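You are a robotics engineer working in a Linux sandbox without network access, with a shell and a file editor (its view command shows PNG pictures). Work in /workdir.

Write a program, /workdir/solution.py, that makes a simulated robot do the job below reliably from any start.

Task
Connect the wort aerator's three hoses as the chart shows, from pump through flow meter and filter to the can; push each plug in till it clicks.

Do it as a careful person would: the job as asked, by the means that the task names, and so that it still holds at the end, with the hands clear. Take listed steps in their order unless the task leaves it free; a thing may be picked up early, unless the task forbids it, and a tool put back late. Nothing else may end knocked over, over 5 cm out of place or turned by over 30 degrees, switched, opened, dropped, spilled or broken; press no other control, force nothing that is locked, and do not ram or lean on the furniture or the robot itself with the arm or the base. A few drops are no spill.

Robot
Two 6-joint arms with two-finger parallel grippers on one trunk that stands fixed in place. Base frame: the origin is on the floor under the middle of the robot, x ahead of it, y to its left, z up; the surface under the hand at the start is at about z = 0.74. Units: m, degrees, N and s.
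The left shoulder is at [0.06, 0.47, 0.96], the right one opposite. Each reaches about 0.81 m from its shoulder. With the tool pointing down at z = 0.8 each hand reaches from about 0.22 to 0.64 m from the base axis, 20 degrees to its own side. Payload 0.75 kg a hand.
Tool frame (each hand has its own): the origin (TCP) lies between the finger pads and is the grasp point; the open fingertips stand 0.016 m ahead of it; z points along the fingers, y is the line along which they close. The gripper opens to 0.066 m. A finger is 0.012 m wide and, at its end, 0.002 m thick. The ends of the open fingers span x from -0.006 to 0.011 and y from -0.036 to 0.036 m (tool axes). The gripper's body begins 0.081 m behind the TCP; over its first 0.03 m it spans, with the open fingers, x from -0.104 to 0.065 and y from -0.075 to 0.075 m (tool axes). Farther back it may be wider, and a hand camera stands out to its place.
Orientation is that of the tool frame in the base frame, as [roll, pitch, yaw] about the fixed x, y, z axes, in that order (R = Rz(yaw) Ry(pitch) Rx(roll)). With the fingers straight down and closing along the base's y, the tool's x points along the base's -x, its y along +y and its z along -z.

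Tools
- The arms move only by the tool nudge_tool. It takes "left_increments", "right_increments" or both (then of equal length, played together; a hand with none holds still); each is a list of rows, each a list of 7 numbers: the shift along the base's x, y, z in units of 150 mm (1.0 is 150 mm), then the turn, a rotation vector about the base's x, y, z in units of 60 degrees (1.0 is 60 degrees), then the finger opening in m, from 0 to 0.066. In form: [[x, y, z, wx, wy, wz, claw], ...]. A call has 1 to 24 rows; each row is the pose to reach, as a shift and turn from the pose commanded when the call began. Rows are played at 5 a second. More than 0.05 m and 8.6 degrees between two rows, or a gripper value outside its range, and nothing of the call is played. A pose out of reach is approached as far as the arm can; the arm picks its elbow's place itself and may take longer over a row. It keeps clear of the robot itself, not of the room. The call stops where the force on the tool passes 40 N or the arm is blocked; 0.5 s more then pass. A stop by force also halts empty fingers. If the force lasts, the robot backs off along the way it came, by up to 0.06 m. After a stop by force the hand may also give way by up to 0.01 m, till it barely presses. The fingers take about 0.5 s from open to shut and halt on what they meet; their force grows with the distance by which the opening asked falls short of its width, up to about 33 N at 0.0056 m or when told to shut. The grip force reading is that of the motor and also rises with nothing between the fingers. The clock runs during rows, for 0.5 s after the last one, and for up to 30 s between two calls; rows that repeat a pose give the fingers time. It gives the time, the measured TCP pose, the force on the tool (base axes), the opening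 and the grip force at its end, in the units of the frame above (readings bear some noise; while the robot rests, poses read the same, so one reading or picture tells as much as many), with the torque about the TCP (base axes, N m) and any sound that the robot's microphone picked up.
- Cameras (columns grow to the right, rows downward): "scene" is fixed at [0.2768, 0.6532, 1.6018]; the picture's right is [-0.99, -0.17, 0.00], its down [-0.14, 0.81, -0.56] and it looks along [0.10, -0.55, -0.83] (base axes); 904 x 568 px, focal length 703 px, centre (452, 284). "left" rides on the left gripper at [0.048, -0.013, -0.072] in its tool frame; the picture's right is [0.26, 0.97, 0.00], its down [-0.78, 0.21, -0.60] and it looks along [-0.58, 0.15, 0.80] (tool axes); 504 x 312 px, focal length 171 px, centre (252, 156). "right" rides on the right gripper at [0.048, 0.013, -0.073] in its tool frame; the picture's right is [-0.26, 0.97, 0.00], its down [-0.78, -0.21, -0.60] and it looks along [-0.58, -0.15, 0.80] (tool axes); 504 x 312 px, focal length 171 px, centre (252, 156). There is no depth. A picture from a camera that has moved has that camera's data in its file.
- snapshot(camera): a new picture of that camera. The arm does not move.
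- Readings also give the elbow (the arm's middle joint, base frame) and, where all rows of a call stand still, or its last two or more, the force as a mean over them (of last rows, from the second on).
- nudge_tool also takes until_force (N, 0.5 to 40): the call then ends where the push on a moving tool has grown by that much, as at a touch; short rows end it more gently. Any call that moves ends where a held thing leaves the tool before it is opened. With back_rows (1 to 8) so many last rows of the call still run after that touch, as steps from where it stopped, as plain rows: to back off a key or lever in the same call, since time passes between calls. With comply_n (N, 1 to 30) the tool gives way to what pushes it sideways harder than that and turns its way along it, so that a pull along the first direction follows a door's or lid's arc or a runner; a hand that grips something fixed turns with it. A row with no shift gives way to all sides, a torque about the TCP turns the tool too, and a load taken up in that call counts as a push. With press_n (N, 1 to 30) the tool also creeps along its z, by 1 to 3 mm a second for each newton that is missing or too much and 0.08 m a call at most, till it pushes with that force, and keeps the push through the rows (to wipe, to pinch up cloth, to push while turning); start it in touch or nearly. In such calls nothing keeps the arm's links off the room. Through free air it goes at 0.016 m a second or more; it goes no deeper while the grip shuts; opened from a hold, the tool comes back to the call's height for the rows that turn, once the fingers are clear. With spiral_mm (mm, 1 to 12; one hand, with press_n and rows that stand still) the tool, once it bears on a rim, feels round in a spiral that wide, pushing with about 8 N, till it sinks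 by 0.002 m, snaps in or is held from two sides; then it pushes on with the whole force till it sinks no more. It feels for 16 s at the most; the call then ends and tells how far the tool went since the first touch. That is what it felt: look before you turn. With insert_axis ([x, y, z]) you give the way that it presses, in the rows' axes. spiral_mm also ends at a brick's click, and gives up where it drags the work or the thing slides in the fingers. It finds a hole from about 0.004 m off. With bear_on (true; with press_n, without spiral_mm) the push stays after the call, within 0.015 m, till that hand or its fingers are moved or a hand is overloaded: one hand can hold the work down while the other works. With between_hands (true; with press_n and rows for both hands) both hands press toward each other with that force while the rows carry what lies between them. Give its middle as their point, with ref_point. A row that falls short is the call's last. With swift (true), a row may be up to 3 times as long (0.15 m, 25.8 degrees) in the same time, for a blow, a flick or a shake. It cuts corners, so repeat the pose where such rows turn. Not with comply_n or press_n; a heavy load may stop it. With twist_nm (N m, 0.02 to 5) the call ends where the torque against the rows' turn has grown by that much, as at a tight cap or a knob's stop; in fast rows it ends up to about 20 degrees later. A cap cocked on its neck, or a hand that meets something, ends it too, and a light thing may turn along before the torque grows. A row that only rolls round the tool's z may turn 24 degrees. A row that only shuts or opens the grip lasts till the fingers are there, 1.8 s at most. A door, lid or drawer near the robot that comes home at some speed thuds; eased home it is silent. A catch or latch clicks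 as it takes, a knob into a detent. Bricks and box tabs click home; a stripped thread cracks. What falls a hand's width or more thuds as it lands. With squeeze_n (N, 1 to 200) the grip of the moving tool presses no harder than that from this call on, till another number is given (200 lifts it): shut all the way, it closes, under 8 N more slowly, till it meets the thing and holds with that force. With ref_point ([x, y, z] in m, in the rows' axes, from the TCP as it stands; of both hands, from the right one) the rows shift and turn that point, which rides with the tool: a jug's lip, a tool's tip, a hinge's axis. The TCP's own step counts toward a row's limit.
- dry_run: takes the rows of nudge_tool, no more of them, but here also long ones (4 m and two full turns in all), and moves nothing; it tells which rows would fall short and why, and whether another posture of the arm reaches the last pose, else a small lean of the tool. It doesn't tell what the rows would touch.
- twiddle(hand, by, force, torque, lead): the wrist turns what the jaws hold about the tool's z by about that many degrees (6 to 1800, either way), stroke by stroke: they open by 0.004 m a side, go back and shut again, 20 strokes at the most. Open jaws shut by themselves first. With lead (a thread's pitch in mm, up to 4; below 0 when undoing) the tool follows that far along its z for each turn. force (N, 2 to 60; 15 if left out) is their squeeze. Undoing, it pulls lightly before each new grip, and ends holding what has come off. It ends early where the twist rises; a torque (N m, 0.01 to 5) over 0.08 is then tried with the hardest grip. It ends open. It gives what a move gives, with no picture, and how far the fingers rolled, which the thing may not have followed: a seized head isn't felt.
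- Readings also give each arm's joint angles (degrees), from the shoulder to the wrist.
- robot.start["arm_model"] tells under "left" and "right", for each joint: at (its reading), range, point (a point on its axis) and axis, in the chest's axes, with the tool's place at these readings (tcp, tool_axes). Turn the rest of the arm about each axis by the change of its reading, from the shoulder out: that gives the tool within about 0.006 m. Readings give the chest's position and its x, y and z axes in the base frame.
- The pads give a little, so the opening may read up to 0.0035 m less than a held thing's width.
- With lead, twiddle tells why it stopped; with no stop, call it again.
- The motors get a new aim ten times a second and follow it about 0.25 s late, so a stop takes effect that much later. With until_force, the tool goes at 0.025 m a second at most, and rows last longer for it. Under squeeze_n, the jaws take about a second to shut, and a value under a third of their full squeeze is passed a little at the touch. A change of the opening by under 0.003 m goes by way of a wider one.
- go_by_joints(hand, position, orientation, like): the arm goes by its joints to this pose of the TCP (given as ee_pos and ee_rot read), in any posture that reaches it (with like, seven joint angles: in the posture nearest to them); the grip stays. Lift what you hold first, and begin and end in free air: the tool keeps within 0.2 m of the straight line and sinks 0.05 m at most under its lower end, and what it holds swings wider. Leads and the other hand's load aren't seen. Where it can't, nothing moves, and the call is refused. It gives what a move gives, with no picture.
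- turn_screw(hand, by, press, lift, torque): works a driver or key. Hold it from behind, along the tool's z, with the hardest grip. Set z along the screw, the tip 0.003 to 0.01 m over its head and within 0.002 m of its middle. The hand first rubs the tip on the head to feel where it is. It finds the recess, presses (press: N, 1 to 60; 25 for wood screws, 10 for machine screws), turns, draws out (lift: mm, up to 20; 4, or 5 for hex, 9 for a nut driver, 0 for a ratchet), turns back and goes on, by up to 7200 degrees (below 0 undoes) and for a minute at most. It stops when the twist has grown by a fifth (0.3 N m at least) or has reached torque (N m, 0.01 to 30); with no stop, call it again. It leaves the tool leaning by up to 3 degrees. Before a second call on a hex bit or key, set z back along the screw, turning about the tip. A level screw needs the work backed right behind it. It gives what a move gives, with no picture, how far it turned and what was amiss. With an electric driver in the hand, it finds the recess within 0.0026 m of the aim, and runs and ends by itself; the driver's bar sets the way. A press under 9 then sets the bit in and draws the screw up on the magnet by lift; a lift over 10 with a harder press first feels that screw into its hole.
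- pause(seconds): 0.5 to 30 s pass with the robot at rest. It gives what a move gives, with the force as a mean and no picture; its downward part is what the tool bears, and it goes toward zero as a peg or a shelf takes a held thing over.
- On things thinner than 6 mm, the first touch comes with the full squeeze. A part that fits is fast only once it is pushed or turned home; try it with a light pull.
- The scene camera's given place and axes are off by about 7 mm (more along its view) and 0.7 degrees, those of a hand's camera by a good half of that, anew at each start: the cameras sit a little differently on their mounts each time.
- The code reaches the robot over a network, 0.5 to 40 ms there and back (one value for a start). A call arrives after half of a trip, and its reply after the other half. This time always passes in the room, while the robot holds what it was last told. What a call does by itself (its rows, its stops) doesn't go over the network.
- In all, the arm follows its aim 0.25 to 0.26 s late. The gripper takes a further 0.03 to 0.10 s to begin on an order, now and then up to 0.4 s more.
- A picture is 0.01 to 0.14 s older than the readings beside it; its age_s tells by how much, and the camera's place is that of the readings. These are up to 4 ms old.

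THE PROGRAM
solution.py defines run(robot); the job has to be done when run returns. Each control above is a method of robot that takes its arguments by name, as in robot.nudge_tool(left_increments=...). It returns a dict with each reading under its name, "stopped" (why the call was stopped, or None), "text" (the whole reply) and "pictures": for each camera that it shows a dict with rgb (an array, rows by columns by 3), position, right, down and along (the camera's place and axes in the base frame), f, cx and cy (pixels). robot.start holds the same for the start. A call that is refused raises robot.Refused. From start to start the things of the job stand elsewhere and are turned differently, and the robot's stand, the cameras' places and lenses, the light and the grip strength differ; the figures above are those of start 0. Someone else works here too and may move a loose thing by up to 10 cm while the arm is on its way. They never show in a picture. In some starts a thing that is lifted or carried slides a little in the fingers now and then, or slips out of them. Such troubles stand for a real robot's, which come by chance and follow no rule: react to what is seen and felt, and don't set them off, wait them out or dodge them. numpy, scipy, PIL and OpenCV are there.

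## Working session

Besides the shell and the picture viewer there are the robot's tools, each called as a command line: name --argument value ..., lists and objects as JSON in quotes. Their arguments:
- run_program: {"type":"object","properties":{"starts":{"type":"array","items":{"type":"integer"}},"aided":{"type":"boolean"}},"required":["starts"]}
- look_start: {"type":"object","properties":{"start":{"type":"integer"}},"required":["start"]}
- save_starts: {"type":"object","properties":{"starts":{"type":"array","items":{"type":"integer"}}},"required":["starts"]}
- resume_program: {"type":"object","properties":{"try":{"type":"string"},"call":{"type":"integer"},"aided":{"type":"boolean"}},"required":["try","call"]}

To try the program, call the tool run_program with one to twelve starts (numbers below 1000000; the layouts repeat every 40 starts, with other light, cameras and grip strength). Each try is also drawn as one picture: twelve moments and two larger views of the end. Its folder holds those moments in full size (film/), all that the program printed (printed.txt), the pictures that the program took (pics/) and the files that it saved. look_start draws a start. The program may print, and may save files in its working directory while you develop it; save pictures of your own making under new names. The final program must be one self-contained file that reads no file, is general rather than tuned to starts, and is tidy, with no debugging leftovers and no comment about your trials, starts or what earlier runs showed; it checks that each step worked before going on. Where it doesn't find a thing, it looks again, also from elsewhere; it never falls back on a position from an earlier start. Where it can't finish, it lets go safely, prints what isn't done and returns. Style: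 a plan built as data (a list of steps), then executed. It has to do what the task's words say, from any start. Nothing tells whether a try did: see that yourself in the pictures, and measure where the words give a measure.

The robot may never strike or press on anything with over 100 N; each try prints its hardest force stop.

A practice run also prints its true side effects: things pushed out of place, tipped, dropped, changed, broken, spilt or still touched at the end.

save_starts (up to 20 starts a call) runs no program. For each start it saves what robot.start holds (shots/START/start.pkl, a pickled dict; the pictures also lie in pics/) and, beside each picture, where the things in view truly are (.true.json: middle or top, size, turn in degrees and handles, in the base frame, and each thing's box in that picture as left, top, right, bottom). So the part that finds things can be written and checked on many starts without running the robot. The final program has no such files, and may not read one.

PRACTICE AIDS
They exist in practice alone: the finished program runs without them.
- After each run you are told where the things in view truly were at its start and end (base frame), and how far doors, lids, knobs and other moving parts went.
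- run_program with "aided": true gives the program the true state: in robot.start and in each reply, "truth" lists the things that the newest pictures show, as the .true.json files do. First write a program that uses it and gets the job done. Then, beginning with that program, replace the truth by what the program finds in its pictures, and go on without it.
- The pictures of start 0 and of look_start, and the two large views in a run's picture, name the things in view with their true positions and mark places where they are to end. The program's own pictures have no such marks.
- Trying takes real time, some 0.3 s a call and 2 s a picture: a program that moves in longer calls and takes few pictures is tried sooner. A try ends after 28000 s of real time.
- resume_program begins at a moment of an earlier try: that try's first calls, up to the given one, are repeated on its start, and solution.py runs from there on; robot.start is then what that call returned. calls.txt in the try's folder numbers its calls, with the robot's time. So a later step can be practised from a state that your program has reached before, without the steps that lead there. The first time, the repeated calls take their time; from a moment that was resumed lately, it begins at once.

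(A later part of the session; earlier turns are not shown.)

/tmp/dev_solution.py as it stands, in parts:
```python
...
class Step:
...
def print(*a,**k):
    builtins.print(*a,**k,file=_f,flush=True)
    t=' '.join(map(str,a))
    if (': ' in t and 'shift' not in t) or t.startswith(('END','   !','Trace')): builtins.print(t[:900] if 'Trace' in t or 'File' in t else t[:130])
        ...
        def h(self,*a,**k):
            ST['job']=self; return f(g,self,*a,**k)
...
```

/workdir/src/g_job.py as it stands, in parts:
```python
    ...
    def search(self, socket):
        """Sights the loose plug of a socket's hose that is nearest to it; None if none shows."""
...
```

```bash
cd /workdir && cat src/e_plugs.py; cat t28.py t30.py t31.py; cat dev_tail3.py
```

```text
# ---------------------------------------------------------------- plugs and hoses

@dataclass
class Plug:
    colour: str
    centre: np.ndarray
    axis: np.ndarray

    def moved(self, pose):
        return Plug(self.colour, pose[0] + pose[1] @ self.centre, pose[1] @ self.axis)

    def tail_shows(self, view, colour, length):
        """How well a colour shows on a length of hose right behind the plug."""
        points = self.centre - np.linspace(0.025, 0.025 + length, 12)[None, :, None] * self.axis
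        return view.sample(view.hues[colour], points).mean()

    def colour_lead(self, view, colours):
        """By how much its own colour prevails behind it. Hoses that run on past it count little."""
        fan = np.array([level(heading_of(self.axis) + swing) for swing in np.linspace(-80, 80, 61)])
        around = self.centre - 0.025 * self.axis + np.linspace(0.015, 0.035, 5)[:, None, None] * fan
        shown = {colour: self.tail_shows(view, colour, 0.018)
                 * (1 - 0.75 * view.sample(view.hues[colour], around).max(1).mean())
                 for colour in colours}
        return shown.pop(self.colour) - max(shown.values(), default=0)


def plug_candidates(view, colour, xs, ys):
    """White bars with a hose of one colour at one end, on a part of the bench, the best first."""
    step, ways = 0.002, np.exp(1j * np.radians(np.arange(0, 360, 10)))
    points = grid(np.arange(*xs, step), np.arange(*ys, step), LYING_Z)
    covered = view.sample(view.covered(colour), points)
    white, hue = (view.sample(image, points) for image in (view.white, view.hues[colour]))
    white, hue = (np.maximum(image, 0.7 * covered * ndimage.maximum_filter(image, 5))
                  for image in (white, hue))
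    blob = cv2.GaussianBlur(white, (0, 0), 2)
    cells = np.flatnonzero((blob > 0.35) & (blob - cv2.blur(white, (25, 25)) > 0.15)
                           & (ndimage.maximum_filter(hue, 30) > 0.5))
    if not len(cells):
        return []

    def mean(image, start, end, across):
        offsets = np.add.outer(np.linspace(start, end, 6), 1j * np.array(across)).ravel()
        offsets = np.round(np.outer(ways, offsets) / step)
        offsets = (offsets.real * image.shape[1] + offsets.imag).astype(int)
        return image.take(cells[:, None, None] + offsets, mode="clip").mean(2)

    bar = (mean(white, -0.016, 0.01, [-0.005, 0, 0.005])
           - mean(white, -0.018, 0.018, [-0.017, 0.017])
           - 0.3 * mean(white, 0.027, 0.034, [-0.004, 0.004]))
    tail = mean(hue, -0.042, -0.026, [-0.0012, 0.0012]) - mean(hue, -0.042, -0.026, [-0.01, 0.01])
    scores = np.maximum(bar, 0) * np.sqrt(np.maximum(tail, 0))
    best = np.bincount(cells, scores.max(1), white.size).reshape(white.shape)
    plugs = []
    for index in np.argsort(-cv2.GaussianBlur(best, (0, 0), 1).ravel()[cells]):
        score, centre = scores[index], points.reshape(-1, 3)[cells[index]]
        if score.max() > 0.45 and all(distance(centre, plug.centre) >= 0.03 for plug in plugs):
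            heading = np.angle(np.maximum(score - 0.7 * score.max(), 0) @ ways, deg=True)
            plugs.append(Plug(colour, centre, level(heading)))
    return plugs


def find_plugs(view, colours, xs, ys):
    """The plugs of some colours that lie on a part of the bench."""
    plugs = [fit_lying(view, plug)
             for colour in colours for plug in plug_candidates(view, colour, xs, ys)]
    plugs = [plug for plug in plugs if plug and plug.colour_lead(view, colours) > 0.1]
    plugs.sort(key=lambda plug: -plug.colour_lead(view, colours))
    return [plug for rank, plug in enumerate(plugs)
            if all(distance(plug.centre, better.centre) > 0.013 for better in plugs[:rank])]


def depth_inside(view, plug, part, pixels):
    """How many pixels deep each of some pixels lies within the outline of a part of a plug."""
    first = unit(np.cross(plug.axis, view.position - plug.centre))
    angles = np.linspace(0, 2 * np.pi, 24, endpoint=False)
    ring = np.outer(np.cos(angles), first) + np.outer(np.sin(angles), np.cross(plug.axis, first))
    rims = view.project(np.concatenate([plug.centre + along * plug.axis + radius * ring
                                        for along, radius in part]))
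    edges = ConvexHull(rims).equations
    return -(pixels @ edges[:, :2].T + edges[:, 2]).max(1)


def fit_lying(view, plug):
    """Fits a lying plug's outline to the picture; None if it is outside of it."""
    offsets, spread = np.zeros(3), np.array([0.003, 0.003, 0.15])
    images = (view.white, view.hues[plug.colour], 1 - 0.8 * view.covered(plug.colour))
    reach = int(8 + 0.06 * view.focal / distance(view.position, plug.centre))

    def placed(values):
        return replace(plug, centre=plug.centre + np.r_[values[:2], 0],
                       axis=turn(values[2] * Z) @ plug.axis)

    def misses(values):
        barrel, sleeve, nipple = (expit(depth_inside(view, placed(values), part, pixels) / blur)
                                  for part in (BARREL, SLEEVE, NIPPLE))
        body = (barrel + (1 - barrel) * nipple * white) * (1 - sleeve)
        return np.r_[bare * (body - white), bare * (sleeve - hue) * (1 - hue * (1 - sleeve)),
                     0.5 * values / spread]

    for blur in (2.5, 1.2, 0.7):
        guess = placed(offsets)
        pixels = np.mgrid[-reach:reach, -reach:reach].reshape(2, -1).T
        pixels = pixels + np.round(view.project(guess.centre))
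        depth = np.maximum(*(depth_inside(view, guess, part, pixels) for part in (BARREL, SLEEVE)))
        in_picture = np.all((pixels >= 0) & (pixels < view.white.shape[::-1]), axis=1)
        pixels = pixels[in_picture & (depth > -3 * blur)]
        if len(pixels) < 30:
            return None
        blurred = (cv2.GaussianBlur(image, (0, 0), 1.4 * blur - 0.6) for image in images)
        white, hue, bare = (sample(image, pixels[:, None])[:, 0] for image in blurred)
        offsets = least_squares(misses, offsets, x_scale=spread, max_nfev=8, xtol=1e-3, ftol=1e-3).x
    return placed(offsets)


def edge_scores(view, colour, centres, axes, edges, reach):
    """For each edge and each of many placings of a plug, how well the picture shows it there."""
    aside = np.cross(axes, view.position - centres)
    aside /= np.linalg.norm(aside, axis=1, keepdims=True)
    scores = []
    for places, radius, angles, _, inside in edges:
        along, angle = (g.reshape(-1, 1) for g in np.meshgrid(places, np.radians(angles)))
        outward = np.cross(aside, axes)[:, None] * np.cos(angle) + aside[:, None] * np.sin(angle)
        rim = centres[:, None] + along * axes[:, None] + radius * outward
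        pixels = view.project(rim)
        across = view.project(rim + 1e-4 * outward) - pixels
        across *= reach / np.linalg.norm(across, axis=2, keepdims=True)
        image = view.tint if inside == "white" else view.logs
        step = sample(image, pixels - across) - sample(image, pixels + across)
        if inside == "white":
            strength = np.maximum(-step, 0) / 0.06
        elif inside == "hose":
            red, blue = unit(HUES[colour])
            strength = np.maximum(step @ [red, -red - blue, blue], 0) / 0.6
        else:
            strength = np.sqrt(step.mean(2) ** 2 + 48 * step.var(2)) / 0.4
        scores.append(np.mean(strength / (strength + 1), axis=1))
    return np.array(scores)


def match_plug(view, plug, sideways, edges, search):
    """Finds a plug near where it is expected: slid along, up or sideways, and tipped.

    For these four, `search` holds how far to look, in how many steps, and what is likely.
    Gives the plug, and how well each of the edges shows.
    """
    up, best = np.cross(plug.axis, sideways), np.zeros(4)
    *coarse, spread = search
    for half, counts, reach in ((*coarse, 1.8),
                                ((0.0024, 0.0012, 0.0009, 0.05), (9, 9, 7, 7), 1.3),
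                                ((0.001, 0.0005, 0.0003, 0.02), (7, 7, 5, 7), 1.1)):
        offsets = best + list(product(*map(np.linspace, -np.array(half), half, counts)))
        axes = np.cos(offsets[:, 3:]) * plug.axis + np.sin(offsets[:, 3:]) * up
        slid = offsets[:, :3] @ [plug.axis, up, sideways]
        centres = plug.centre + slid + 0.004 * (axes - plug.axis)
        scores = edge_scores(view, plug.colour, centres, axes, edges, reach)
        index = np.argmax([edge[3] for edge in edges] @ scores
                          - 0.016 * np.hypot(1, offsets / spread).sum(1))
        best = offsets[index]
    return Plug(plug.colour, centres[index], axes[index]), scores[:, index]


def trace_hose(views, plug, length):
    """Points a centimetre apart on the hose behind a plug, as far as it can be followed."""
    trail, heading, misses = [plug.centre - 0.03 * plug.axis], heading_of(-plug.axis), 0
    swings = np.arange(-30, 31, 3.0)
    while len(trail) < length / 0.01 and misses < 4:
        ways = np.array([level(heading + swing) for swing in swings])
        start = np.r_[trail[-1][:2], BENCH_Z + 0.004]
        points = start + ways[:, None] * np.linspace(0.005, 0.02, 6)[:, None]
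        seen = np.max([view.sample(view.hues[plug.colour], points) for view in views], 0).mean(1)
        misses = 0 if seen.max() > 0.3 else misses + 1
        if not misses:
            heading += np.average(swings, weights=np.maximum(seen - 0.8 * seen.max(), 0))
        trail.append(start + 0.01 * level(heading))
    return np.array(trail[:len(trail) - misses])


def hose_points(view, colour, xs, ys):
    points = grid(np.arange(*xs, 0.002), np.arange(*ys, 0.002), BENCH_Z + 0.004)
    return points[view.sample(view.hues[colour], points) > 0.7]


def whole_arc(hose, anchors):
    """Adds the hidden stretches to the visible points of a hose that is plugged in."""
    if len(anchors) < 2 or not len(hose):
        return hose
    hub = np.r_[np.mean(anchors, axis=0)[:2] + [0.03, 0], hose[0, 2]]
    spokes = (hub - hose) @ [1, 1j, 0]
    spokes = spokes[np.argsort(np.angle(spokes))]
    angles = np.arange(*np.angle(spokes[[0, -1]]).clip(-1.3, 1.3), 0.02)
    arc = np.interp(angles, np.angle(spokes), abs(spokes)) * np.exp(1j * angles)
    return np.r_[hose, hub - np.outer(arc.real, X) - np.outer(arc.imag, Y)]


def hidden_plug(colour, hose, side, edge_x):
    """Where an unseen plug would be: past where its hose leaves the bench, else to one side."""
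    end = hose[np.argsort(side * hose[:, 1] + (hose[:, 0] < edge_x + 0.01))[-5]]
    nearby = hose[np.linalg.norm(hose - end, axis=1) < 0.03]
    axis = unit(end - nearby.mean(0) + 1e-6 * side * Y)
    return Plug(colour, np.r_[end[:2], LYING_Z] + 0.03 * axis, axis)


@dataclass
class Sighting:
    """A loose plug as seen in some views, and the points around it that other things take up."""
    views: list
    plug: Plug
    loose: np.ndarray  # hoses and plugs that give way
    fast: np.ndarray  # hoses that are plugged in

    def room_at(self, point):
        """How far other things are from a point, up to what the fingers need."""
        return np.linalg.norm(np.r_[self.loose, self.fast] - point, axis=1).min(initial=0.045)


def is_clear(points, middle, heading, behind, ahead, aside):
    along, across = np.array([level(heading), level(heading + 90)]) @ (points - middle).T
    return not np.any((-behind < along) & (along < ahead) & (abs(across) < aside))


def crosses(points, start, end):
    return not is_clear(points, start, heading_of(end - start), 0, distance(start, end), 0.006)


@dataclass
class Grip:
    """A way to take hold of a plug that lies on the bench, by its barrel or by its hose."""
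    arm: Arm
    plug: Plug
    point: np.ndarray
    radius: float
    heading: float
    tilt: float
    roll: float
    opening: float

    def pose(self, raised=0.0):
        """The pose with the shut fingertips on the bench, or raised from there along the way in."""
        axes = tool_axes(self.heading, self.tilt, self.roll)
        down = tool_axes(self.heading, 0, self.roll)[:, 2]
        position = self.point - axes @ (HEEL + TOE) / 2
        corners = [corner + side * (self.radius + 0.001) * Y
                   for corner in (HEEL, FINGERTIP, TOE) for side in (1, -1)]
        lowest = position[2] + np.min(corners @ axes[2])
        return position + down * (BENCH_Z + raised - lowest) / down[2], axes

    def landing(self, opening):
        """The pose with the lower fingertip on the bench while the fingers are still apart."""
        return self.pose((opening / 2 - self.radius - 0.001) * abs(np.sin(np.radians(self.roll))))

    def at(self, place):
        """The same grip with the plug at another place."""
        swing = heading_of(place.axis) - heading_of(self.plug.axis)
        lead = turn(np.radians(swing) * Z) @ (self.point - self.plug.centre)
        return replace(self, plug=place, point=place.centre + lead, heading=self.heading + swing)

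    def shifted(self, lengths, heading, swings):
        """The same grip after straight moves of some lengths, in directions around a heading."""
        return [replace(self, point=self.point + length * level(heading + swing))
                for length, swing in product(lengths, swings)]

    def avoids(self, points, margin=0.0):
        """Whether the open fingers come down clear of some points on the bench."""
        lean = (0.012 + 2 * margin) * np.sin(np.radians(self.tilt))
        return is_clear(points, self.point, self.heading, 0.011 + margin + max(lean, 0),
                        0.011 + margin - min(lean, 0), self.opening / 2 + 0.003 + margin)


def barrel_grips(arm, plug, swings, rolls, tilts, along=-0.0035):
    """Grips on a plug's barrel, the straightest first. Shutting the fingers lines the plug up."""
    point = plug.centre + along * plug.axis
    for swing, roll, tilt in sorted(product(swings, rolls, tilts),
                                    key=lambda angles: np.hypot(angles[0] / 12, angles[1] / 9)):
        heading = heading_of(plug.axis) + swing
        lined_up = Plug(plug.colour, point - along * level(heading), level(heading))
        for play in (0.014, 0.007):
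            yield Grip(arm, lined_up, point, PLUG_RADIUS, heading, tilt, roll,
                       2 * PLUG_RADIUS + play + 0.0004 * abs(swing))


def hose_grips(arms, sighting):
    """Grips on the hose behind a plug, the nearest to the plug first."""
    trail = trace_hose(sighting.views, sighting.plug, 0.26)
    for ahead, point, behind in zip(trail[::2], trail[1::2], trail[2::2]):
        for arm, roll, tilt, swing in product(arms, (0, 12, -12, 24, -24, 36, -36), (10, 28, -15),
                                              (0, 20, -20, 180)):
            yield Grip(arm, sighting.plug, point, HOSE_RADIUS, heading_of(ahead - behind) + swing,
                       tilt, roll, 0.024)
from ld import *
import sys
L,job=load('runs/'+sys.argv[1]+'/log.pkl')
fx=L['face_x']; y0=L['ys']['pump OUT']; ims=[]
for i,e in enumerate(L['log']):
    if e['tag'] or i<12: continue
    v=view_of(job,e)
    if v.position[2]<1.05: continue
    P=grid(np.arange(fx+0.04,fx-0.3,-0.002),np.arange(y0+0.25,y0-0.75,-0.002),BENCH_Z+0.004)
    im=np.uint8(v.sample(v.rgb,P))[...,::-1].copy()
    cv2.line(im,(0,20),(500,20),(255,255,255)); 
    for b in (0.1,0.2): cv2.line(im,(0,int(20+b/0.002)),(10,int(20+b/0.002)),(255,255,255))
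    for y in L['ys'].values(): cv2.circle(im,(int((y0+0.25-y)/0.002),20),3,(255,0,255),-1)
    cv2.putText(im,'%d %s %s'%(i,e['arm'],e['socket']),(3,14),0,0.5,(0,255,255)); ims.append(im)
mont(ims[int(sys.argv[2]):int(sys.argv[3])] if len(sys.argv)>2 else ims[:21],'view/a.png',3,1)
from ld import *
import sys,time
def case(run,i):
    L,job=load('runs/'+run+'/log.pkl'); e=L['log'][i]; job.rig.seated=dict(e['seated']); s=e['socket']
    col=[l.split()[-2] for l in open('runs/'+run+'/dev.txt') if l.startswith(s)][0]
    v=view_of(job,e); plugs=job.loose_plugs(v); own=[p for p in plugs if p.colour==col]
    if not own: return None
    arm=job.arm_for(s); return job,s,job.sighting(v,plugs,max(own,key=lambda p:arm.side*p.centre[1]))
if __name__=='__main__':
  for run,i in (('045_start123',27),('045_start131',29)):
    job,s,si=case(run,i); o=np.array([job.rig.face_x,job.rig.ys['pump OUT'],0])
    tr=trace_hose(si.view,si.plug,0.26); print(run,'plug',1000*(si.plug.centre-o)[:2],'trail',np.round(1000*(tr-o)[:,:2]).tolist())
    t=time.time(); g=job.rough_grips(s,si,True); p=[x for x in g if job.possible(x)]; pl=job.free_places(s,si)
    print(len(g),len(p),len(pl),time.time()-t)
    for x in p[:5]: print(x.arm.name,x.radius,1000*(x.point-o)[:2],x.heading,x.tilt,x.roll,len(list(job.moves(x,pl[:100],[0.08]))))
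from t30 import *
for run,i in (('045_start123',28),('045_start123',30),('045_start131',29),('045_start131',30)):
    c=case(run,i)
    if not c: print(run,i,'none'); continue
    job,s,si=c; o=np.array([job.rig.face_x,job.rig.ys['pump OUT'],0])
    t=time.time(); g=job.rough_grips(s,si,True); p=list(islice(filter(job.possible,g),30)); pl=job.free_places(s,si)
    print(run,len(g),len(p),len(pl),time.time()-t)
    for x in p[:4]: print(x.arm.name,x.radius,1000*(x.point-o)[:2],round(x.heading),x.tilt,x.roll,x.opening,[np.round(1000*(m.point-o)[:2]).tolist() for m in job.moves(x,si,pl[:12],[0.08])])

import pickle, time, traceback
np.set_printoptions(precision=1, suppress=True, linewidth=200)
_run=run
import builtins
_f=open('dev.txt','w')
def print(*a,**k):
    builtins.print(*a,**k,file=_f,flush=True)
    t=' '.join(map(str,a))
    if (': ' in t and 'shift' not in t) or t.startswith(('END','   !','Trace')): builtins.print(t[:900] if 'Trace' in t or 'File' in t else t[:130])
def run(robot):
    LOG=[]; CALLS=[]; ST=dict(job=None,t=0,tag='',socket='')
    def tplugs(tr):
        out=[]
        for t in tr or []:
            if t['name']=='hose plug':
                c=np.array(t['centre'])
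                hs=[(np.linalg.norm(np.array(k)-c),np.array(k),x['name'].split()[0]) for x in tr if 'corners' in x and x['name'].endswith('hose') for k in x['corners']]
                if not hs: continue
                d,e,col=min(hs,key=lambda t:abs(t[0]-0.0255)); out.append(dict(p=c,u=unit(c-e),colour=col,tilt=t.get('tilt')))
        return out
    def look(self):
        r=self.robot.snapshot(camera=self.name); LOG.append(dict(arm=self.name,pic=r['pictures'][self.name],read=self.read,truth=r.get('truth'),opening=self.opening,tag=ST['tag'],socket=ST['socket'],held=self.held and (self.held.colour,self.held.centre.copy(),self.held.axis.copy()),width=self.width,seated=dict(ST['job'].rig.seated)))
        return View(r['pictures'][self.name],self)
    Arm.look=look
    _take=Arm.note
    def take(self,reply):
        ST['t']=reply.get('time',0); _take(self,reply); CALLS.append(dict(t=ST['t'],arm=self.name,F=reply.get(self.name+'_contact_force'),G=reply.get(self.name+'_grip_force'),w=self.width,o=getattr(self,'opening',0),pose=self.pose,sent=getattr(self,'sent',None),read=self.read,stopped=reply.get('stopped'),heard=reply.get('heard'),load=getattr(self,'load',None) and self.load.pose()))
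        if reply.get('heard') not in (None,'snap') or (reply.get('stopped') and 'sank' not in reply['stopped']): print('   !',ST['t'],self.name,reply.get('heard'),(reply.get('stopped') or '').replace('the force on the tool passed its limit','force').split(' (the read')[0].split('; the comm')[0],'o%.0f'%(1000*self.opening))
    Arm.note=take
    _grip=Arm.grip
    def grip(self,o,*a):
        _grip(self,o,*a)
        if a: print('  gentle w %.1f F %.1f'%(1000*self.width,CALLS[-1]['G']))
    Arm.grip=grip
    def wrapm(name,f):
        g=getattr(Job,name)
        def h(self,*a,**k):
            ST['job']=self; return f(g,self,*a,**k)
        setattr(Job,name,h)
    def w_take(g,self,grip):
        n=len(CALLS)
        try: g(self,grip)
        finally: print('  zs',np.array([1000*(c['pose'][0][2]-grip.pose()[0][2]) for c in CALLS[n:]])); print('  take t=%.0f'%ST['t'],grip.arm.name,'r%.0f'%(1000*grip.radius),1000*(grip.point-[self.rig.face_x,self.rig.ys['pump OUT'],0])[:2],'h%.0f t%.0f r%.0f o%.0f'%(grip.heading,grip.tilt,grip.roll,1000*grip.opening),'off',1000*(grip.arm.pose[0]-grip.pose()[0]),'w %.1f F %.0f'%(1000*grip.arm.width,CALLS[-1]['G']))
    wrapm('take',w_take)
    def w_plug(g,self,s):
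        if ST['socket']!=s: print(s,self.hoses[s],'t=%.0f'%ST['t'])
        ST['socket']=s; return g(self,s)
    wrapm('connect',w_plug)
    wrapm('survey',lambda g,self:g(self))
    for st in PLAN: st.action=getattr(Job,st.action.__name__ if st.action.__name__!='h' else 'connect')
    def tagged(tag):
        def w(g,self,*a):
            ST['tag']=tag
            try: return g(self,*a)
            finally: ST['tag']=''
        return w
    wrapm('measure_held',tagged('gate')); wrapm('gap',tagged('gap'))
    def w_shift(g,self,s,si,seen=True): print('  shift: t=%.0f'%ST['t'],s,1000*(si.plug.centre-[self.rig.face_x,self.rig.ys['pump OUT'],0])[:2],'h%.0f'%heading_of(si.plug.axis),seen,*([] if seen else [print('  draw out: t=%.0f'%ST['t'])])); return g(self,s,si,seen)
    wrapm('shift',w_shift)
    def w_po(g,self,s,gap): print('  push_on: t=%.0f'%ST['t'],s,'%.1f'%(1000*gap)); return g(self,s,gap)
    wrapm('push_on',w_po)
    def w_mh(g,self,arm,s):
        h=arm.held; g(self,arm,s); d=1000*(arm.held.centre-h.centre); a=np.degrees(arm.held.axis@np.cross(h.axis,Y))
        print('  held'+(': ' if np.linalg.norm(d)>5 or abs(a)>8 else ''),d,'pitch %.1f'%a)
    wrapm('measure_held',w_mh)
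    def w_gap(g,self,s):
        r=g(self,s); print('  gap %.1f'%(1000*r)); return r
    wrapm('gap',w_gap)
    def w_press(g,self,arm,s,seated):
        n=len(CALLS); r=g(self,arm,s,seated); print('  press t=%.0f'%ST['t'],r,arm.sounds,*[1000*(c['pose'][0]-seated[0]) for c in CALLS[n:]]); return r
    wrapm('press',w_press)
    def w_la(g,self,*a):
        ST['tag']='hover'
        try:
            r=g(self,*a); d=1000*distance(r.plug.centre,a[1].plug.centre)
            if d>15: print('  moved: %.0f'%d,ST['socket'])
            return r
        finally: ST['tag']=''
    wrapm('look_again',w_la)
    def w_sd(g,self,grip): print('  set down',1000*(grip.point-[self.rig.face_x,self.rig.ys['pump OUT'],0])[:2],'h%.0f'%grip.heading); return g(self,grip)
    wrapm('set_down',w_sd)
    def w_mv(g,self,grip,si,*a):
        for m in g(self,grip,si,*a):
            if not grip.avoids(si.fast,0.002): print('  brush: t=%.0f'%ST['t'],ST['socket'])
            yield m
    wrapm('moves',w_mv)
    try: _run(robot)
    except Exception: print(traceback.format_exc()[-900:])
    job=ST['job']; print('END t=%.0f'%ST['t'],len(job.rig.seated),'snaps',sum('snap' in str(c['heard']) for c in CALLS),'pics',len(LOG),'cpu %.0f'%time.process_time())
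    pickle.dump(dict(log=LOG,calls=CALLS,start={k:v for k,v in robot.start.items() if k!='pictures'},errors={a.name:a.errors for a in job.arms},face_x=job.rig.face_x,ys=job.rig.ys),open('log.pkl','wb'))
```

```bash
cd /workdir && cat src/c_view.py src/d_rig.py; ls runs/053_start191 runs/053_start191/film
```

```text
# ---------------------------------------------------------------- pictures

class View:
    """A hand camera's picture, with its colours measured against the green bench."""

    def __init__(self, picture, arm):
        self.arm, self.joints = arm, arm.read
        self.focal, self.middle = picture["f"], np.array([picture["cx"], picture["cy"]]) - 0.5
        position, axes = arm.forward(arm.read)
        given = np.transpose([picture["right"], picture["down"], picture["along"]])
        self.mount = (axes.T @ (picture["position"] - position),
                      axes.T @ Rotation.from_matrix(given).as_matrix())
        self.locate()

        self.rgb = np.asarray(picture["rgb"], np.float32)
        self.logs = np.log(cv2.GaussianBlur(self.rgb, (0, 0), 0.8) + 12)
        logs = np.log(cv2.GaussianBlur(self.rgb, (0, 0), 0.6) + 6)
        red, blue, light = logs[..., 0] - logs[..., 1], logs[..., 2] - logs[..., 1], logs.mean(2)
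        bench = (abs(red + blue + 0.38) < 0.22) & (abs(red - blue) < 0.45) & (light > np.log(50))
        if bench.sum() < 500:
            bench = light > np.median(light)
        self.bench_level = np.exp(np.median(light[bench]))
        red, blue, self.light = (m - np.median(m[bench]) for m in (red, blue, light))
        lit = np.clip((self.light + 1.1) / 0.3, 0, 1)
        self.hues = {}
        for colour, hue in HUES.items():
            (along, across), full = unit(hue).tolist(), float(np.hypot(*hue))
            depth, off = red * along + blue * across, abs(red * across - blue * along)
            self.hues[colour] = (np.clip((depth / full - 0.15) / 0.45, 0, 1) * lit
                                 * np.clip((0.12 + 0.42 * depth - off) / 0.1, 0, 1))
        tint = np.hypot(red - 0.15, blue - 0.09)
        self.tint = np.minimum(tint + 1 - lit, 0.16)
        green = np.float32((tint > 0.09) & (np.hypot(red, blue) < 0.12)) * lit
        gloss, shade = (cv2.blur(green * image, (61, 61)) / (cv2.blur(green, (61, 61)) + 0.02)
                        for image in (0.175 - tint, self.light))
        self.white = (np.clip((0.2 - gloss - tint) / 0.1, 0, 1) * lit
                      * np.clip((self.light - np.minimum(shade, 0) + 0.1) / 0.4, 0, 1))

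    def covered(self, colour):
        """Where a hose of another colour hides what lies under it."""
        others = np.max([hue for name, hue in self.hues.items() if name != colour], axis=0)
        return cv2.dilate(others, None)

    def locate(self):
        """Places the camera by the arm's present calibration."""
        self.hand = self.arm.true_pose(self.joints, self.arm.errors)
        offset, lens = corrected_mount(*self.mount, self.arm.errors)
        self.position, self.axes = self.hand[0] + self.hand[1] @ offset, self.hand[1] @ lens

    def pixels(self, local):
        return self.middle + self.focal * local[..., :2] / np.maximum(local[..., 2:], 1e-3)

    def project(self, points):
        return self.pixels((points - self.position) @ self.axes)

    def ray(self, pixel):
        return np.array([*(pixel - self.middle) / self.focal, 1])

    def meet(self, pixel, axis, value):
        """Where a pixel's ray meets the plane on which one coordinate has a value."""
        ray = self.axes @ self.ray(pixel)
        return self.position + ray * (value - self.position[axis]) / ray[axis]

    def sample(self, image, points):
        """An image's values at a two-dimensional array of points."""
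        return sample(image, self.project(points))


def corrected_mount(offset, lens, errors):
    """A camera's place and axes in the tool frame, with its arm's errors taken out."""
    return offset + errors[9:12], turn(errors[12:15]) @ lens


def sample(image, pixels):
    return cv2.remap(image, pixels.astype(np.float32), None, cv2.INTER_LINEAR)


def find_bores(view, face_x, ys):
    """(score, pixel) of each dark bore in a bright ring on the upright plane at face_x."""
    step = 0.0007
    points = grid(face_x, np.arange(*ys, step), SOCKET_Z + np.arange(-0.045, 0.045, step))
    image = view.sample(view.rgb.mean(2), points)
    radius = np.hypot(*np.mgrid[-13:14, -13:14]) * step
    blur = 0.55 * (face_x - view.position[0]) / view.focal
    disc = np.float32(radius < 0.0088) / np.sum(radius < 0.0088)
    ring = 1 / (1 + np.exp((0.0042 - radius) / blur))
    ring = ring - np.sum(ring * disc)
    spread = cv2.filter2D(image ** 2, -1, disc) - cv2.filter2D(image, -1, disc) ** 2
    score = (cv2.filter2D(image, -1, np.float32(ring * disc))
             / np.sqrt(np.sum(ring ** 2 * disc) * (np.maximum(spread, 0) + 9)))
    peaks = (score > 0.8) & (score == ndimage.maximum_filter(score, 15))
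    found = []
    for i, j in np.argwhere(peaks[13:-13, 13:-13]) + 13:
        rows = np.array([score[i - 1:i + 2, j], score[i, j - 1:j + 2]])
        offset = 0.5 * (rows[:, 0] - rows[:, 2]) / (rows @ [1, -2, 1] - 1e-9)
        found.append((score[i, j], view.project(points[i, j] + step * np.r_[0, offset])))
    return found


def find_sockets(view, face_xs):
    """The pixels of the socket mouths in a view, if the row is near one of face_xs."""
    found = []
    for face_x in face_xs:
        half = min(0.45, 1.3 * (face_x - view.position[0]))
        found += find_bores(view, face_x, view.position[1] + np.array([-half, half]))
    pixels = []
    for _, pixel in sorted(found, key=lambda f: -f[0]):
        if all(np.linalg.norm(pixel - other) > 6 for other in pixels):
            pixels.append(pixel)
    return pixels


def name_sockets(view, mouths):
    """The names of the socket mouths that the picture alone tells: on the blue pump, or in pairs.

    The filter's pair is on a white face, the meter's on a black one, each with IN to the left.
    """
    names = [None] * len(mouths)
    for i, mouth in enumerate(mouths):
        beside = mouth + grid(SOCKET_LENGTH, [-0.02, 0.02], [-0.008, 0, 0.008])
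        if view.sample(view.hues["blue"], beside).mean(1).max() > 0.6:
            names[i] = "pump OUT"
    for (i, left), (j, right) in product(enumerate(mouths), repeat=2):
        if abs(left[1] - right[1] - PAIR_SPACING) < 0.015:
            face = grid(SOCKET_LENGTH, np.linspace(-0.045, 0.045, 13), np.linspace(-0.03, 0.03, 9))
            bright = np.median(view.sample(view.light, (left + right) / 2 + face)) > -0.45
            device = "filter" if bright else "meter"
            names[i], names[j] = device + " IN", device + " OUT"
    return names


def find_heels(views):
    """The pixels of the open fingertips' rear corners: the fingers are dark in every view."""
    light = np.sort([v.rgb.mean(2) / v.bench_level for v in views], axis=0)[-2]
    light = cv2.resize(np.float32(light), None, fx=4, fy=4, interpolation=cv2.INTER_CUBIC)
    parts, _ = ndimage.label(cv2.morphologyEx(np.uint8(light < 0.6), cv2.MORPH_OPEN, None))
    fingers = (np.argwhere(np.isin(parts, parts[-40][parts[-40] > 0]))[:, ::-1] - 1.5) / 4
    offset, lens = views[0].mount
    corners = []
    for side in (1, -1):
        heel = HEEL + side * WIDE / 2 * Y
        outward = np.array([0.002, -side * 0.001, 0.001])
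        near, beyond = views[0].pixels(([heel, heel + outward] - offset) @ lens)
        close = fingers[np.linalg.norm(fingers - near, axis=1) < 40]
        if not len(close):
            raise Trouble("the fingertips cannot be made out")
        corners.append(close[np.argmax(close @ (beyond - near))])
    return np.array(corners)


# ---------------------------------------------------------------- the devices

class Rig:
    """The row of devices: where the sockets are and what the hands must keep off."""

    def __init__(self):
        self.face_x = ROW_RANGE[0] + 0.03  # until the row is seen, the hands keep short of this
        self.ys = {}
        self.seated = {}  # the colour of the plug in each socket that has one

    @property
    def middle(self):
        return (max(self.ys.values()) + min(self.ys.values())) / 2

    def mouth(self, socket):
        return np.array([self.face_x, self.ys[socket], SOCKET_Z])

    def seat(self, socket):
        """The middle of a plug that is home in a socket."""
        return self.mouth(socket) - 0.0075 * X

    def anchors(self, colour):
        """Where a hose is held by its plugs in sockets."""
        return [self.seat(socket) - 0.06 * X
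                for socket, seated in self.seated.items() if seated == colour]

    def blocks(self):
        """The low and high corners of the boxes that the devices take up."""
        front = self.face_x + SOCKET_LENGTH
        if len(self.ys) < len(SOCKETS):
            return np.array([[(self.face_x - 0.02, -1, 0), (2, 1, BENCH_Z + 0.27)]])
        blocks = [[(front + 0.085, -1, 0), (2, 1, 1.3)]]
        for device, parts in DEVICES.items():
            y = np.mean([y for socket, y in self.ys.items() if socket.startswith(device)])
            blocks += [[(front + near, y - half, 0), (front + far, y + half, BENCH_Z + height)]
                       for near, far, half, height in parts]
        for socket, y in self.ys.items():
            out = 0.045 if socket in self.seated else 0
            blocks.append([(self.face_x - out, y - 0.011, SOCKET_Z - 0.011),
                           (front, y + 0.011, SOCKET_Z + 0.011)])
        return np.array(blocks)

    def clearance(self, pose, opening, fingers=True):
        """The room that the hand has to spare, beyond a small margin, from devices and bench."""
        blocks = self.blocks()
        spare = []
        for outline, margin in zip(hand_outline(opening), (0.003, 0.007)):
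            points = pose[0] + outline @ pose[1].T
            beyond = np.maximum(blocks[:, 0] - points[:, None], points[:, None] - blocks[:, 1])
            gaps = np.linalg.norm(np.maximum(beyond, 0), axis=2) + np.minimum(beyond.max(2), 0)
            spare.append(gaps.min() - margin)
        return min(*spare[not fingers:], points[:, 2].min() - BENCH_Z - 0.007)

    def adjust(self, sightings, heels):
        """Fits the sockets' places and the arms' errors to (view, socket, pixel) sightings.

        A socket with no name may be anywhere in the row. Gives the median miss in pixels.
        """
        sockets, arms = list(self.ys), list(heels)
        if any(sum(view.arm is arm for view, _, _ in sightings) < 6 for arm in arms):
            raise Trouble("too few sockets are in sight")
        places = np.r_[self.face_x, list(self.ys.values())]
        spread = np.r_[np.full(len(places), 0.1), np.tile(Arm.ERROR_SPREAD, len(arms))]
        prior = np.r_[places, np.zeros(len(spread) - len(places))]
        values = np.concatenate([places, *(arm.errors for arm in arms)])
        corners = HEEL + np.outer([1, -1], (WIDE + 0.001) / 2 * Y)

        def misses(values):
            found, ys = [], dict(zip(sockets, values[1:]))
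            for arm, errors in zip(arms, np.split(values[len(places):], len(arms))):
                views, names, pixels = zip(*[s for s in sightings if s[0].arm is arm])
                position, axes = arm.true_pose(np.array([view.joints for view in views]), errors)
                mounts = map(np.array, zip(*[view.mount for view in views]))
                offset, lens = corrected_mount(*mounts, errors)
                eyes, cameras = position + np.einsum("nij,nj->ni", axes, offset), axes @ lens
                rays = np.einsum("nij,nj->ni", cameras, [views[0].ray(pixel) for pixel in pixels])
                met = eyes[:, 1] + rays[:, 1] / rays[:, 0] * (values[0] - eyes[:, 0])
                mouths = [(values[0], ys.get(name, y), SOCKET_Z) for name, y in zip(names, met)]
                in_camera = np.einsum("ni,nij->nj", mouths - eyes, cameras)
                found.append((views[0].pixels(in_camera) - pixels) / 0.25)
                found.append((views[0].pixels((corners - offset[0]) @ lens[0]) - heels[arm]) / 0.6)
            return np.concatenate(found)

        def residuals(values, weights):
            return np.r_[np.ravel(weights[:, None] * misses(values)), (values - prior) / spread]

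        for scale in (100, 20, 6, 3, 3):
            weights = 1 / np.hypot(1, np.linalg.norm(misses(values), axis=1) / scale)
            values = least_squares(residuals, values, x_scale=spread, max_nfev=4, args=[weights]).x
        self.face_x, self.ys = values[0], dict(zip(sockets, values[1:]))
        for arm, errors in zip(arms, np.split(values[len(places):], len(arms))):
            arm.errors = errors
        return 0.25 * np.median(np.linalg.norm(misses(values), axis=1))

    def in_row(self, view, pixels, within):
        """(pixel, mouth) of the bores in a view that are at the height of the sockets."""
        view.locate()
        mouths = [(pixel, view.meet(pixel, 0, self.face_x)) for pixel in pixels]
        return [(pixel, mouth) for pixel, mouth in mouths if abs(mouth[2] - SOCKET_Z) < within]

    def first_sightings(self, looks):
        """Places the sockets that single pictures can name; other sightings stay nameless."""
        seen = []
        for view, pixels in looks:
            bores = self.in_row(view, pixels, 0.008)
            names = name_sockets(view, [mouth for _, mouth in bores])
            seen += [(view, name, pixel, mouth[1]) for name, (pixel, mouth) in zip(names, bores)]
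        self.ys = {socket: commonest([y for _, name, _, y in seen if name == socket], 0.05)
                   for _, socket, _, _ in seen if socket}
        return [(view, name if name and abs(y - self.ys[name]) < 0.05 else None, pixel)
                for view, name, pixel, y in seen]

    def all_sightings(self, looks, within):
        """Sightings of the sockets by their places. The one left over is the can's."""
        seen = [(view, pixel, mouth[1])
                for view, pixels in looks for pixel, mouth in self.in_row(view, pixels, within)]
        rest = [y for *_, y in seen if all(abs(y - known) > 0.05 for known in self.ys.values())]
        if rest:
            self.ys.setdefault("can AIR", commonest(rest, 0.01))
        sightings = [(view, socket, pixel) for view, pixel, y in seen
                     for socket, known in self.ys.items() if abs(y - known) < 2 * within]
        if any(sum(name == socket for _, name, _ in sightings) < 2 for socket in SOCKETS):
            raise Trouble("a socket is not in sight")
        return sightings

    def measure(self, looks, heels):
        """Calibrates the arms on the sockets in (view, pixels) looks, and tells these apart.

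        The result is kept only if it is complete and plausible.
        """
        face_x = self.face_x
        with suppress(Trouble):
            self.adjust([(view, None, pixel) for view, pixels in looks for pixel in pixels], heels)
            for view, _ in looks:
                view.locate()
            looks = [(view, find_sockets(view, [self.face_x])) for view, _ in looks]
            self.adjust(self.first_sightings(looks), heels)
            self.adjust(self.all_sightings(looks, 0.008), heels)
            if (self.adjust(self.all_sightings(looks, 0.004), heels) < 0.6
                    and np.diff(sorted(self.ys.values())).min() > 0.06
                    and all(np.all(abs(arm.errors) < 5 * Arm.ERROR_SPREAD) for arm in heels)):
                return True
        self.face_x, self.ys = face_x, {}
        for arm in heels:
            arm.errors = np.zeros_like(arm.errors)
        return False
runs/053_start191:
calls.txt
dev.txt
film
film.png
log.pkl
pics
printed.txt
solution.py

runs/053_start191/film:
00_0s.png
01_36s.png
02_68s.png
03_109s.png
04_139s.png
05_196s.png
06_245s.png
07_344s.png
08_427s.png
09_596s.png
10_698s.png
11_792s.png
```

```bash
cd /workdir && cat ld.py sub.py build.sh; python t28.py 053_start191 4 22
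```

```text
import glob,pickle,re
exec(''.join(open(f).read() for f in sorted(glob.glob('/workdir/src/[a-g]_*.py'))))
np.set_printoptions(precision=4, suppress=True, linewidth=160)
from mont import mont
class FakeRobot:
    def __init__(s,start): s.start=start
def load(path):
    L=pickle.load(open(path,'rb')); job=Job(FakeRobot(L['start']))
    for a in job.arms: a.errors=L['errors'][a.name]
    job.rig.face_x,job.rig.ys=L['face_x'],L['ys']
    return L,job
def view_of(job,e):
    a=job.left if e['arm']=='left' else job.right
    a.read=e['read']; a.opening=e['opening']; return View(e['pic'],a)
def logs():
    d={}
    for p in sorted(glob.glob('runs/01[123]_start*/log.pkl')): d[int(re.search(r'start(\d+)',p).group(1))]=p
    return dict(sorted(d.items()))
def truth_plugs(tr):
    out=[]
    for t in tr:
        if t['name']=='hose plug':
            c=np.array(t['centre'])
            hs=[(np.linalg.norm(np.array(k)-c),np.array(k),x['name'].split()[0]) for x in tr if 'corners' in x and x['name'].endswith('hose') for k in x['corners']]
            if not hs: continue
            d,e,col=min(hs,key=lambda t:abs(t[0]-0.0255))
            out.append(dict(p=c,u=unit(c-e),colour=col,d=d))
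    return out
def bgr(v): return np.ascontiguousarray(np.uint8(v.rgb[...,::-1]))
def sub(p,pairs):
    s=open(p).read()
    for a,b in pairs:
        if isinstance(a,tuple): i=s.index(a[0]); a=s[i:s.index(a[1],i)]
        assert s.count(a)==1,(p,a,s.count(a))
        s=s.replace(a,b)
    open(p,'w').write(s)
cd /workdir && cat src/[a-g]_*.py > final.py && cat final.py dev_tail3.py > solution.py && python -c "import solution"
```

View /workdir/view/a.png

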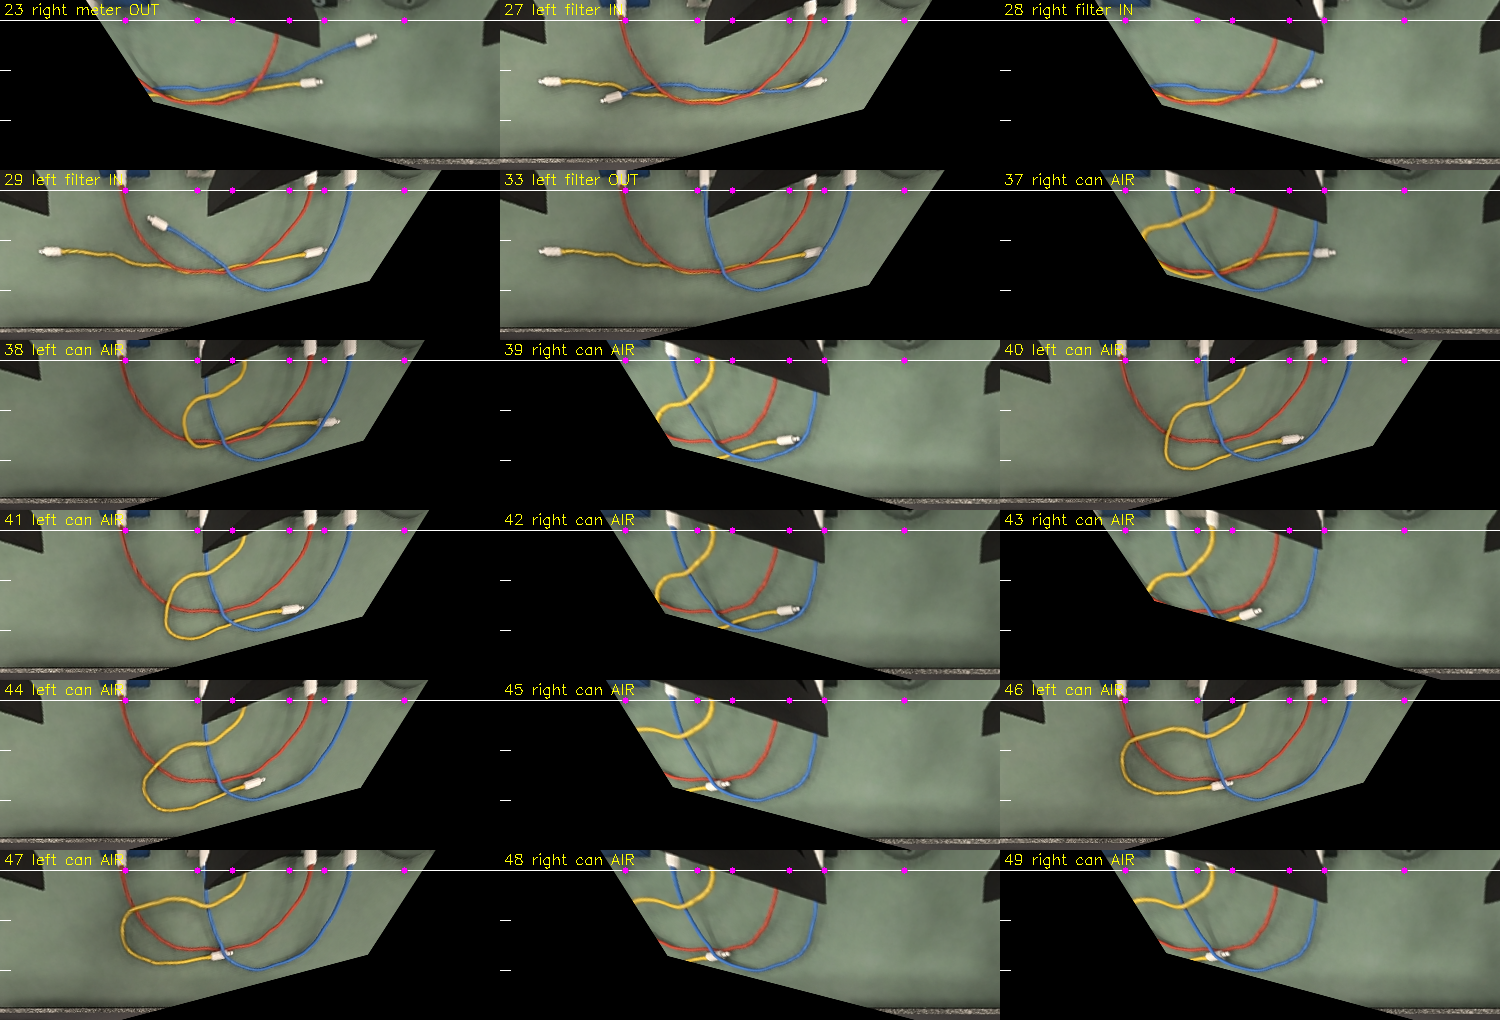

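```bash
cd /workdir && cat > t35.py <<'EOF'
import glob,re,sys,collections
C=collections.Counter()
for d in sorted(glob.glob('runs/0*_start*/dev.txt')):
    n=int(d[5:8])
    if not int(sys.argv[1])<=n<=int(sys.argv[2]): continue
    cur=None; ch=collections.OrderedDict()
    for l in open(d):
        m=re.match(r'  shift: t=\d+ (\w+ \w+) \[(.*)\] h(-?\d+) (\w+)',l)
        if m: ch.setdefault(m[1],[]).append([round(float(x)) for x in m[2].split()]+[int(m[3])]); cur=m[1]
    C['runs']+=1
    for s,v in ch.items(): C[s,min(len(v),3)]+=1
    s=int(re.search(r'start(\d+)',d)[1])
    if ch: print(d[5:-8],'L%d'%(s%40),'; '.join('%s x%d %s'%(k,len(v),v[0]) for k,v in ch.items()))
print(sorted(C.items(),key=str))
EOF
python t35.py 46 53
```

```text
046_start123 L3 pump OUT x1 [-4, -100, 86]; meter IN x2 [-112, -333, -29]; filter IN x2 [-71, 15, 52]
046_start126 L6 pump OUT x1 [-3, 28, 92]; meter IN x2 [5, -402, -68]; filter IN x1 [-101, 9, 98]; can AIR x1 [-144, -405, -96]
046_start131 L11 meter IN x2 [-149, -458, -94]; meter OUT x1 [-90, -325, -66]; filter OUT x1 [-165, -59, 106]
046_start163 L3 pump OUT x1 [-5, -100, 84]; filter IN x1 [-57, 17, 54]
046_start171 L11 meter IN x2 [-151, -459, -96]; meter OUT x1 [-66, -362, -67]; filter OUT x3 [-163, -90, 96]
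046_start83 L3 pump OUT x8 [-3, -100, 82]
047_start134 L14 filter IN x1 [-115, -42, 98]
047_start136 L16 meter IN x1 [-43, -422, -70]; filter IN x1 [-60, 31, 75]
047_start138 L18 filter IN x1 [-89, -3, 91]
047_start83 L3 pump OUT x1 [-3, -100, 82]; filter IN x1 [-53, 10, 48]
048_start139 L19 filter IN x1 [-122, -28, 76]
048_start144 L24 meter IN x1 [-79, -422, -67]
048_start145 L25 meter IN x1 [-69, -426, -69]
048_start146 L26 filter IN x1 [-48, 13, 61]
048_start148 L28 pump OUT x1 [-63, -38, 103]
048_start203 L3 pump OUT x1 [-3, -100, 84]; filter IN x4 [-54, 12, 49]
048_start83 L3 pump OUT x1 [-3, -100, 84]; filter IN x7 [-58, 11, 49]
049_start149 L29 filter IN x1 [-75, -33, 66]
049_start150 L30 meter IN x1 [-109, -436, -78]
049_start151 L31 filter IN x1 [-156, 25, 108]; can AIR x1 [-122, -400, -90]
049_start166 L6 pump OUT x1 [-3, 27, 93]; meter IN x1 [6, -402, -68]; filter IN x1 [-102, 3, 99]
049_start188 L28 pump OUT x1 [-63, -37, 104]; filter OUT x1 [-93, 11, 63]
049_start193 L33 pump OUT x1 [-85, -57, 101]; filter IN x1 [-56, 23, 84]
049_start203 L3 pump OUT x1 [-4, -100, 85]; filter IN x3 [-59, 13, 50]
049_start211 L11 meter IN x1 [-150, -459, -95]; meter OUT x1 [-75, -345, -64]; filter OUT x1 [-168, -69, 97]
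049_start243 L3 pump OUT x1 [-4, -101, 84]; filter IN x1 [-60, 12, 49]
049_start83 L3 pump OUT x1 [-3, -100, 83]; filter IN x3 [-59, 12, 51]
053_start150 L30 meter IN x3 [-110, -436, -78]
053_start151 L31 can AIR x1 [-142, -374, -30]
053_start155 L35 meter IN x1 [-12, -402, -67]; filter OUT x1 [-93, -11, 70]
053_start156 L36 filter IN x1 [-91, -42, 64]
053_start165 L5 filter IN x1 [-248, -33, 89]
053_start191 L31 filter IN x1 [-156, 27, 109]; can AIR x28 [-127, -397, -88]
[('runs', 48), (('can AIR', 1), 3), (('can AIR', 3), 1), (('filter IN', 1), 16), (('filter IN', 2), 1), (('filter IN', 3), 4), (('filter OUT', 1), 4), (('filter OUT', 3), 1), (('meter IN', 1), 7), (('meter IN', 2), 4), (('meter IN', 3), 1), (('meter OUT', 1), 3), (('pump OUT', 1), 13), (('pump OUT', 3), 1)]
```

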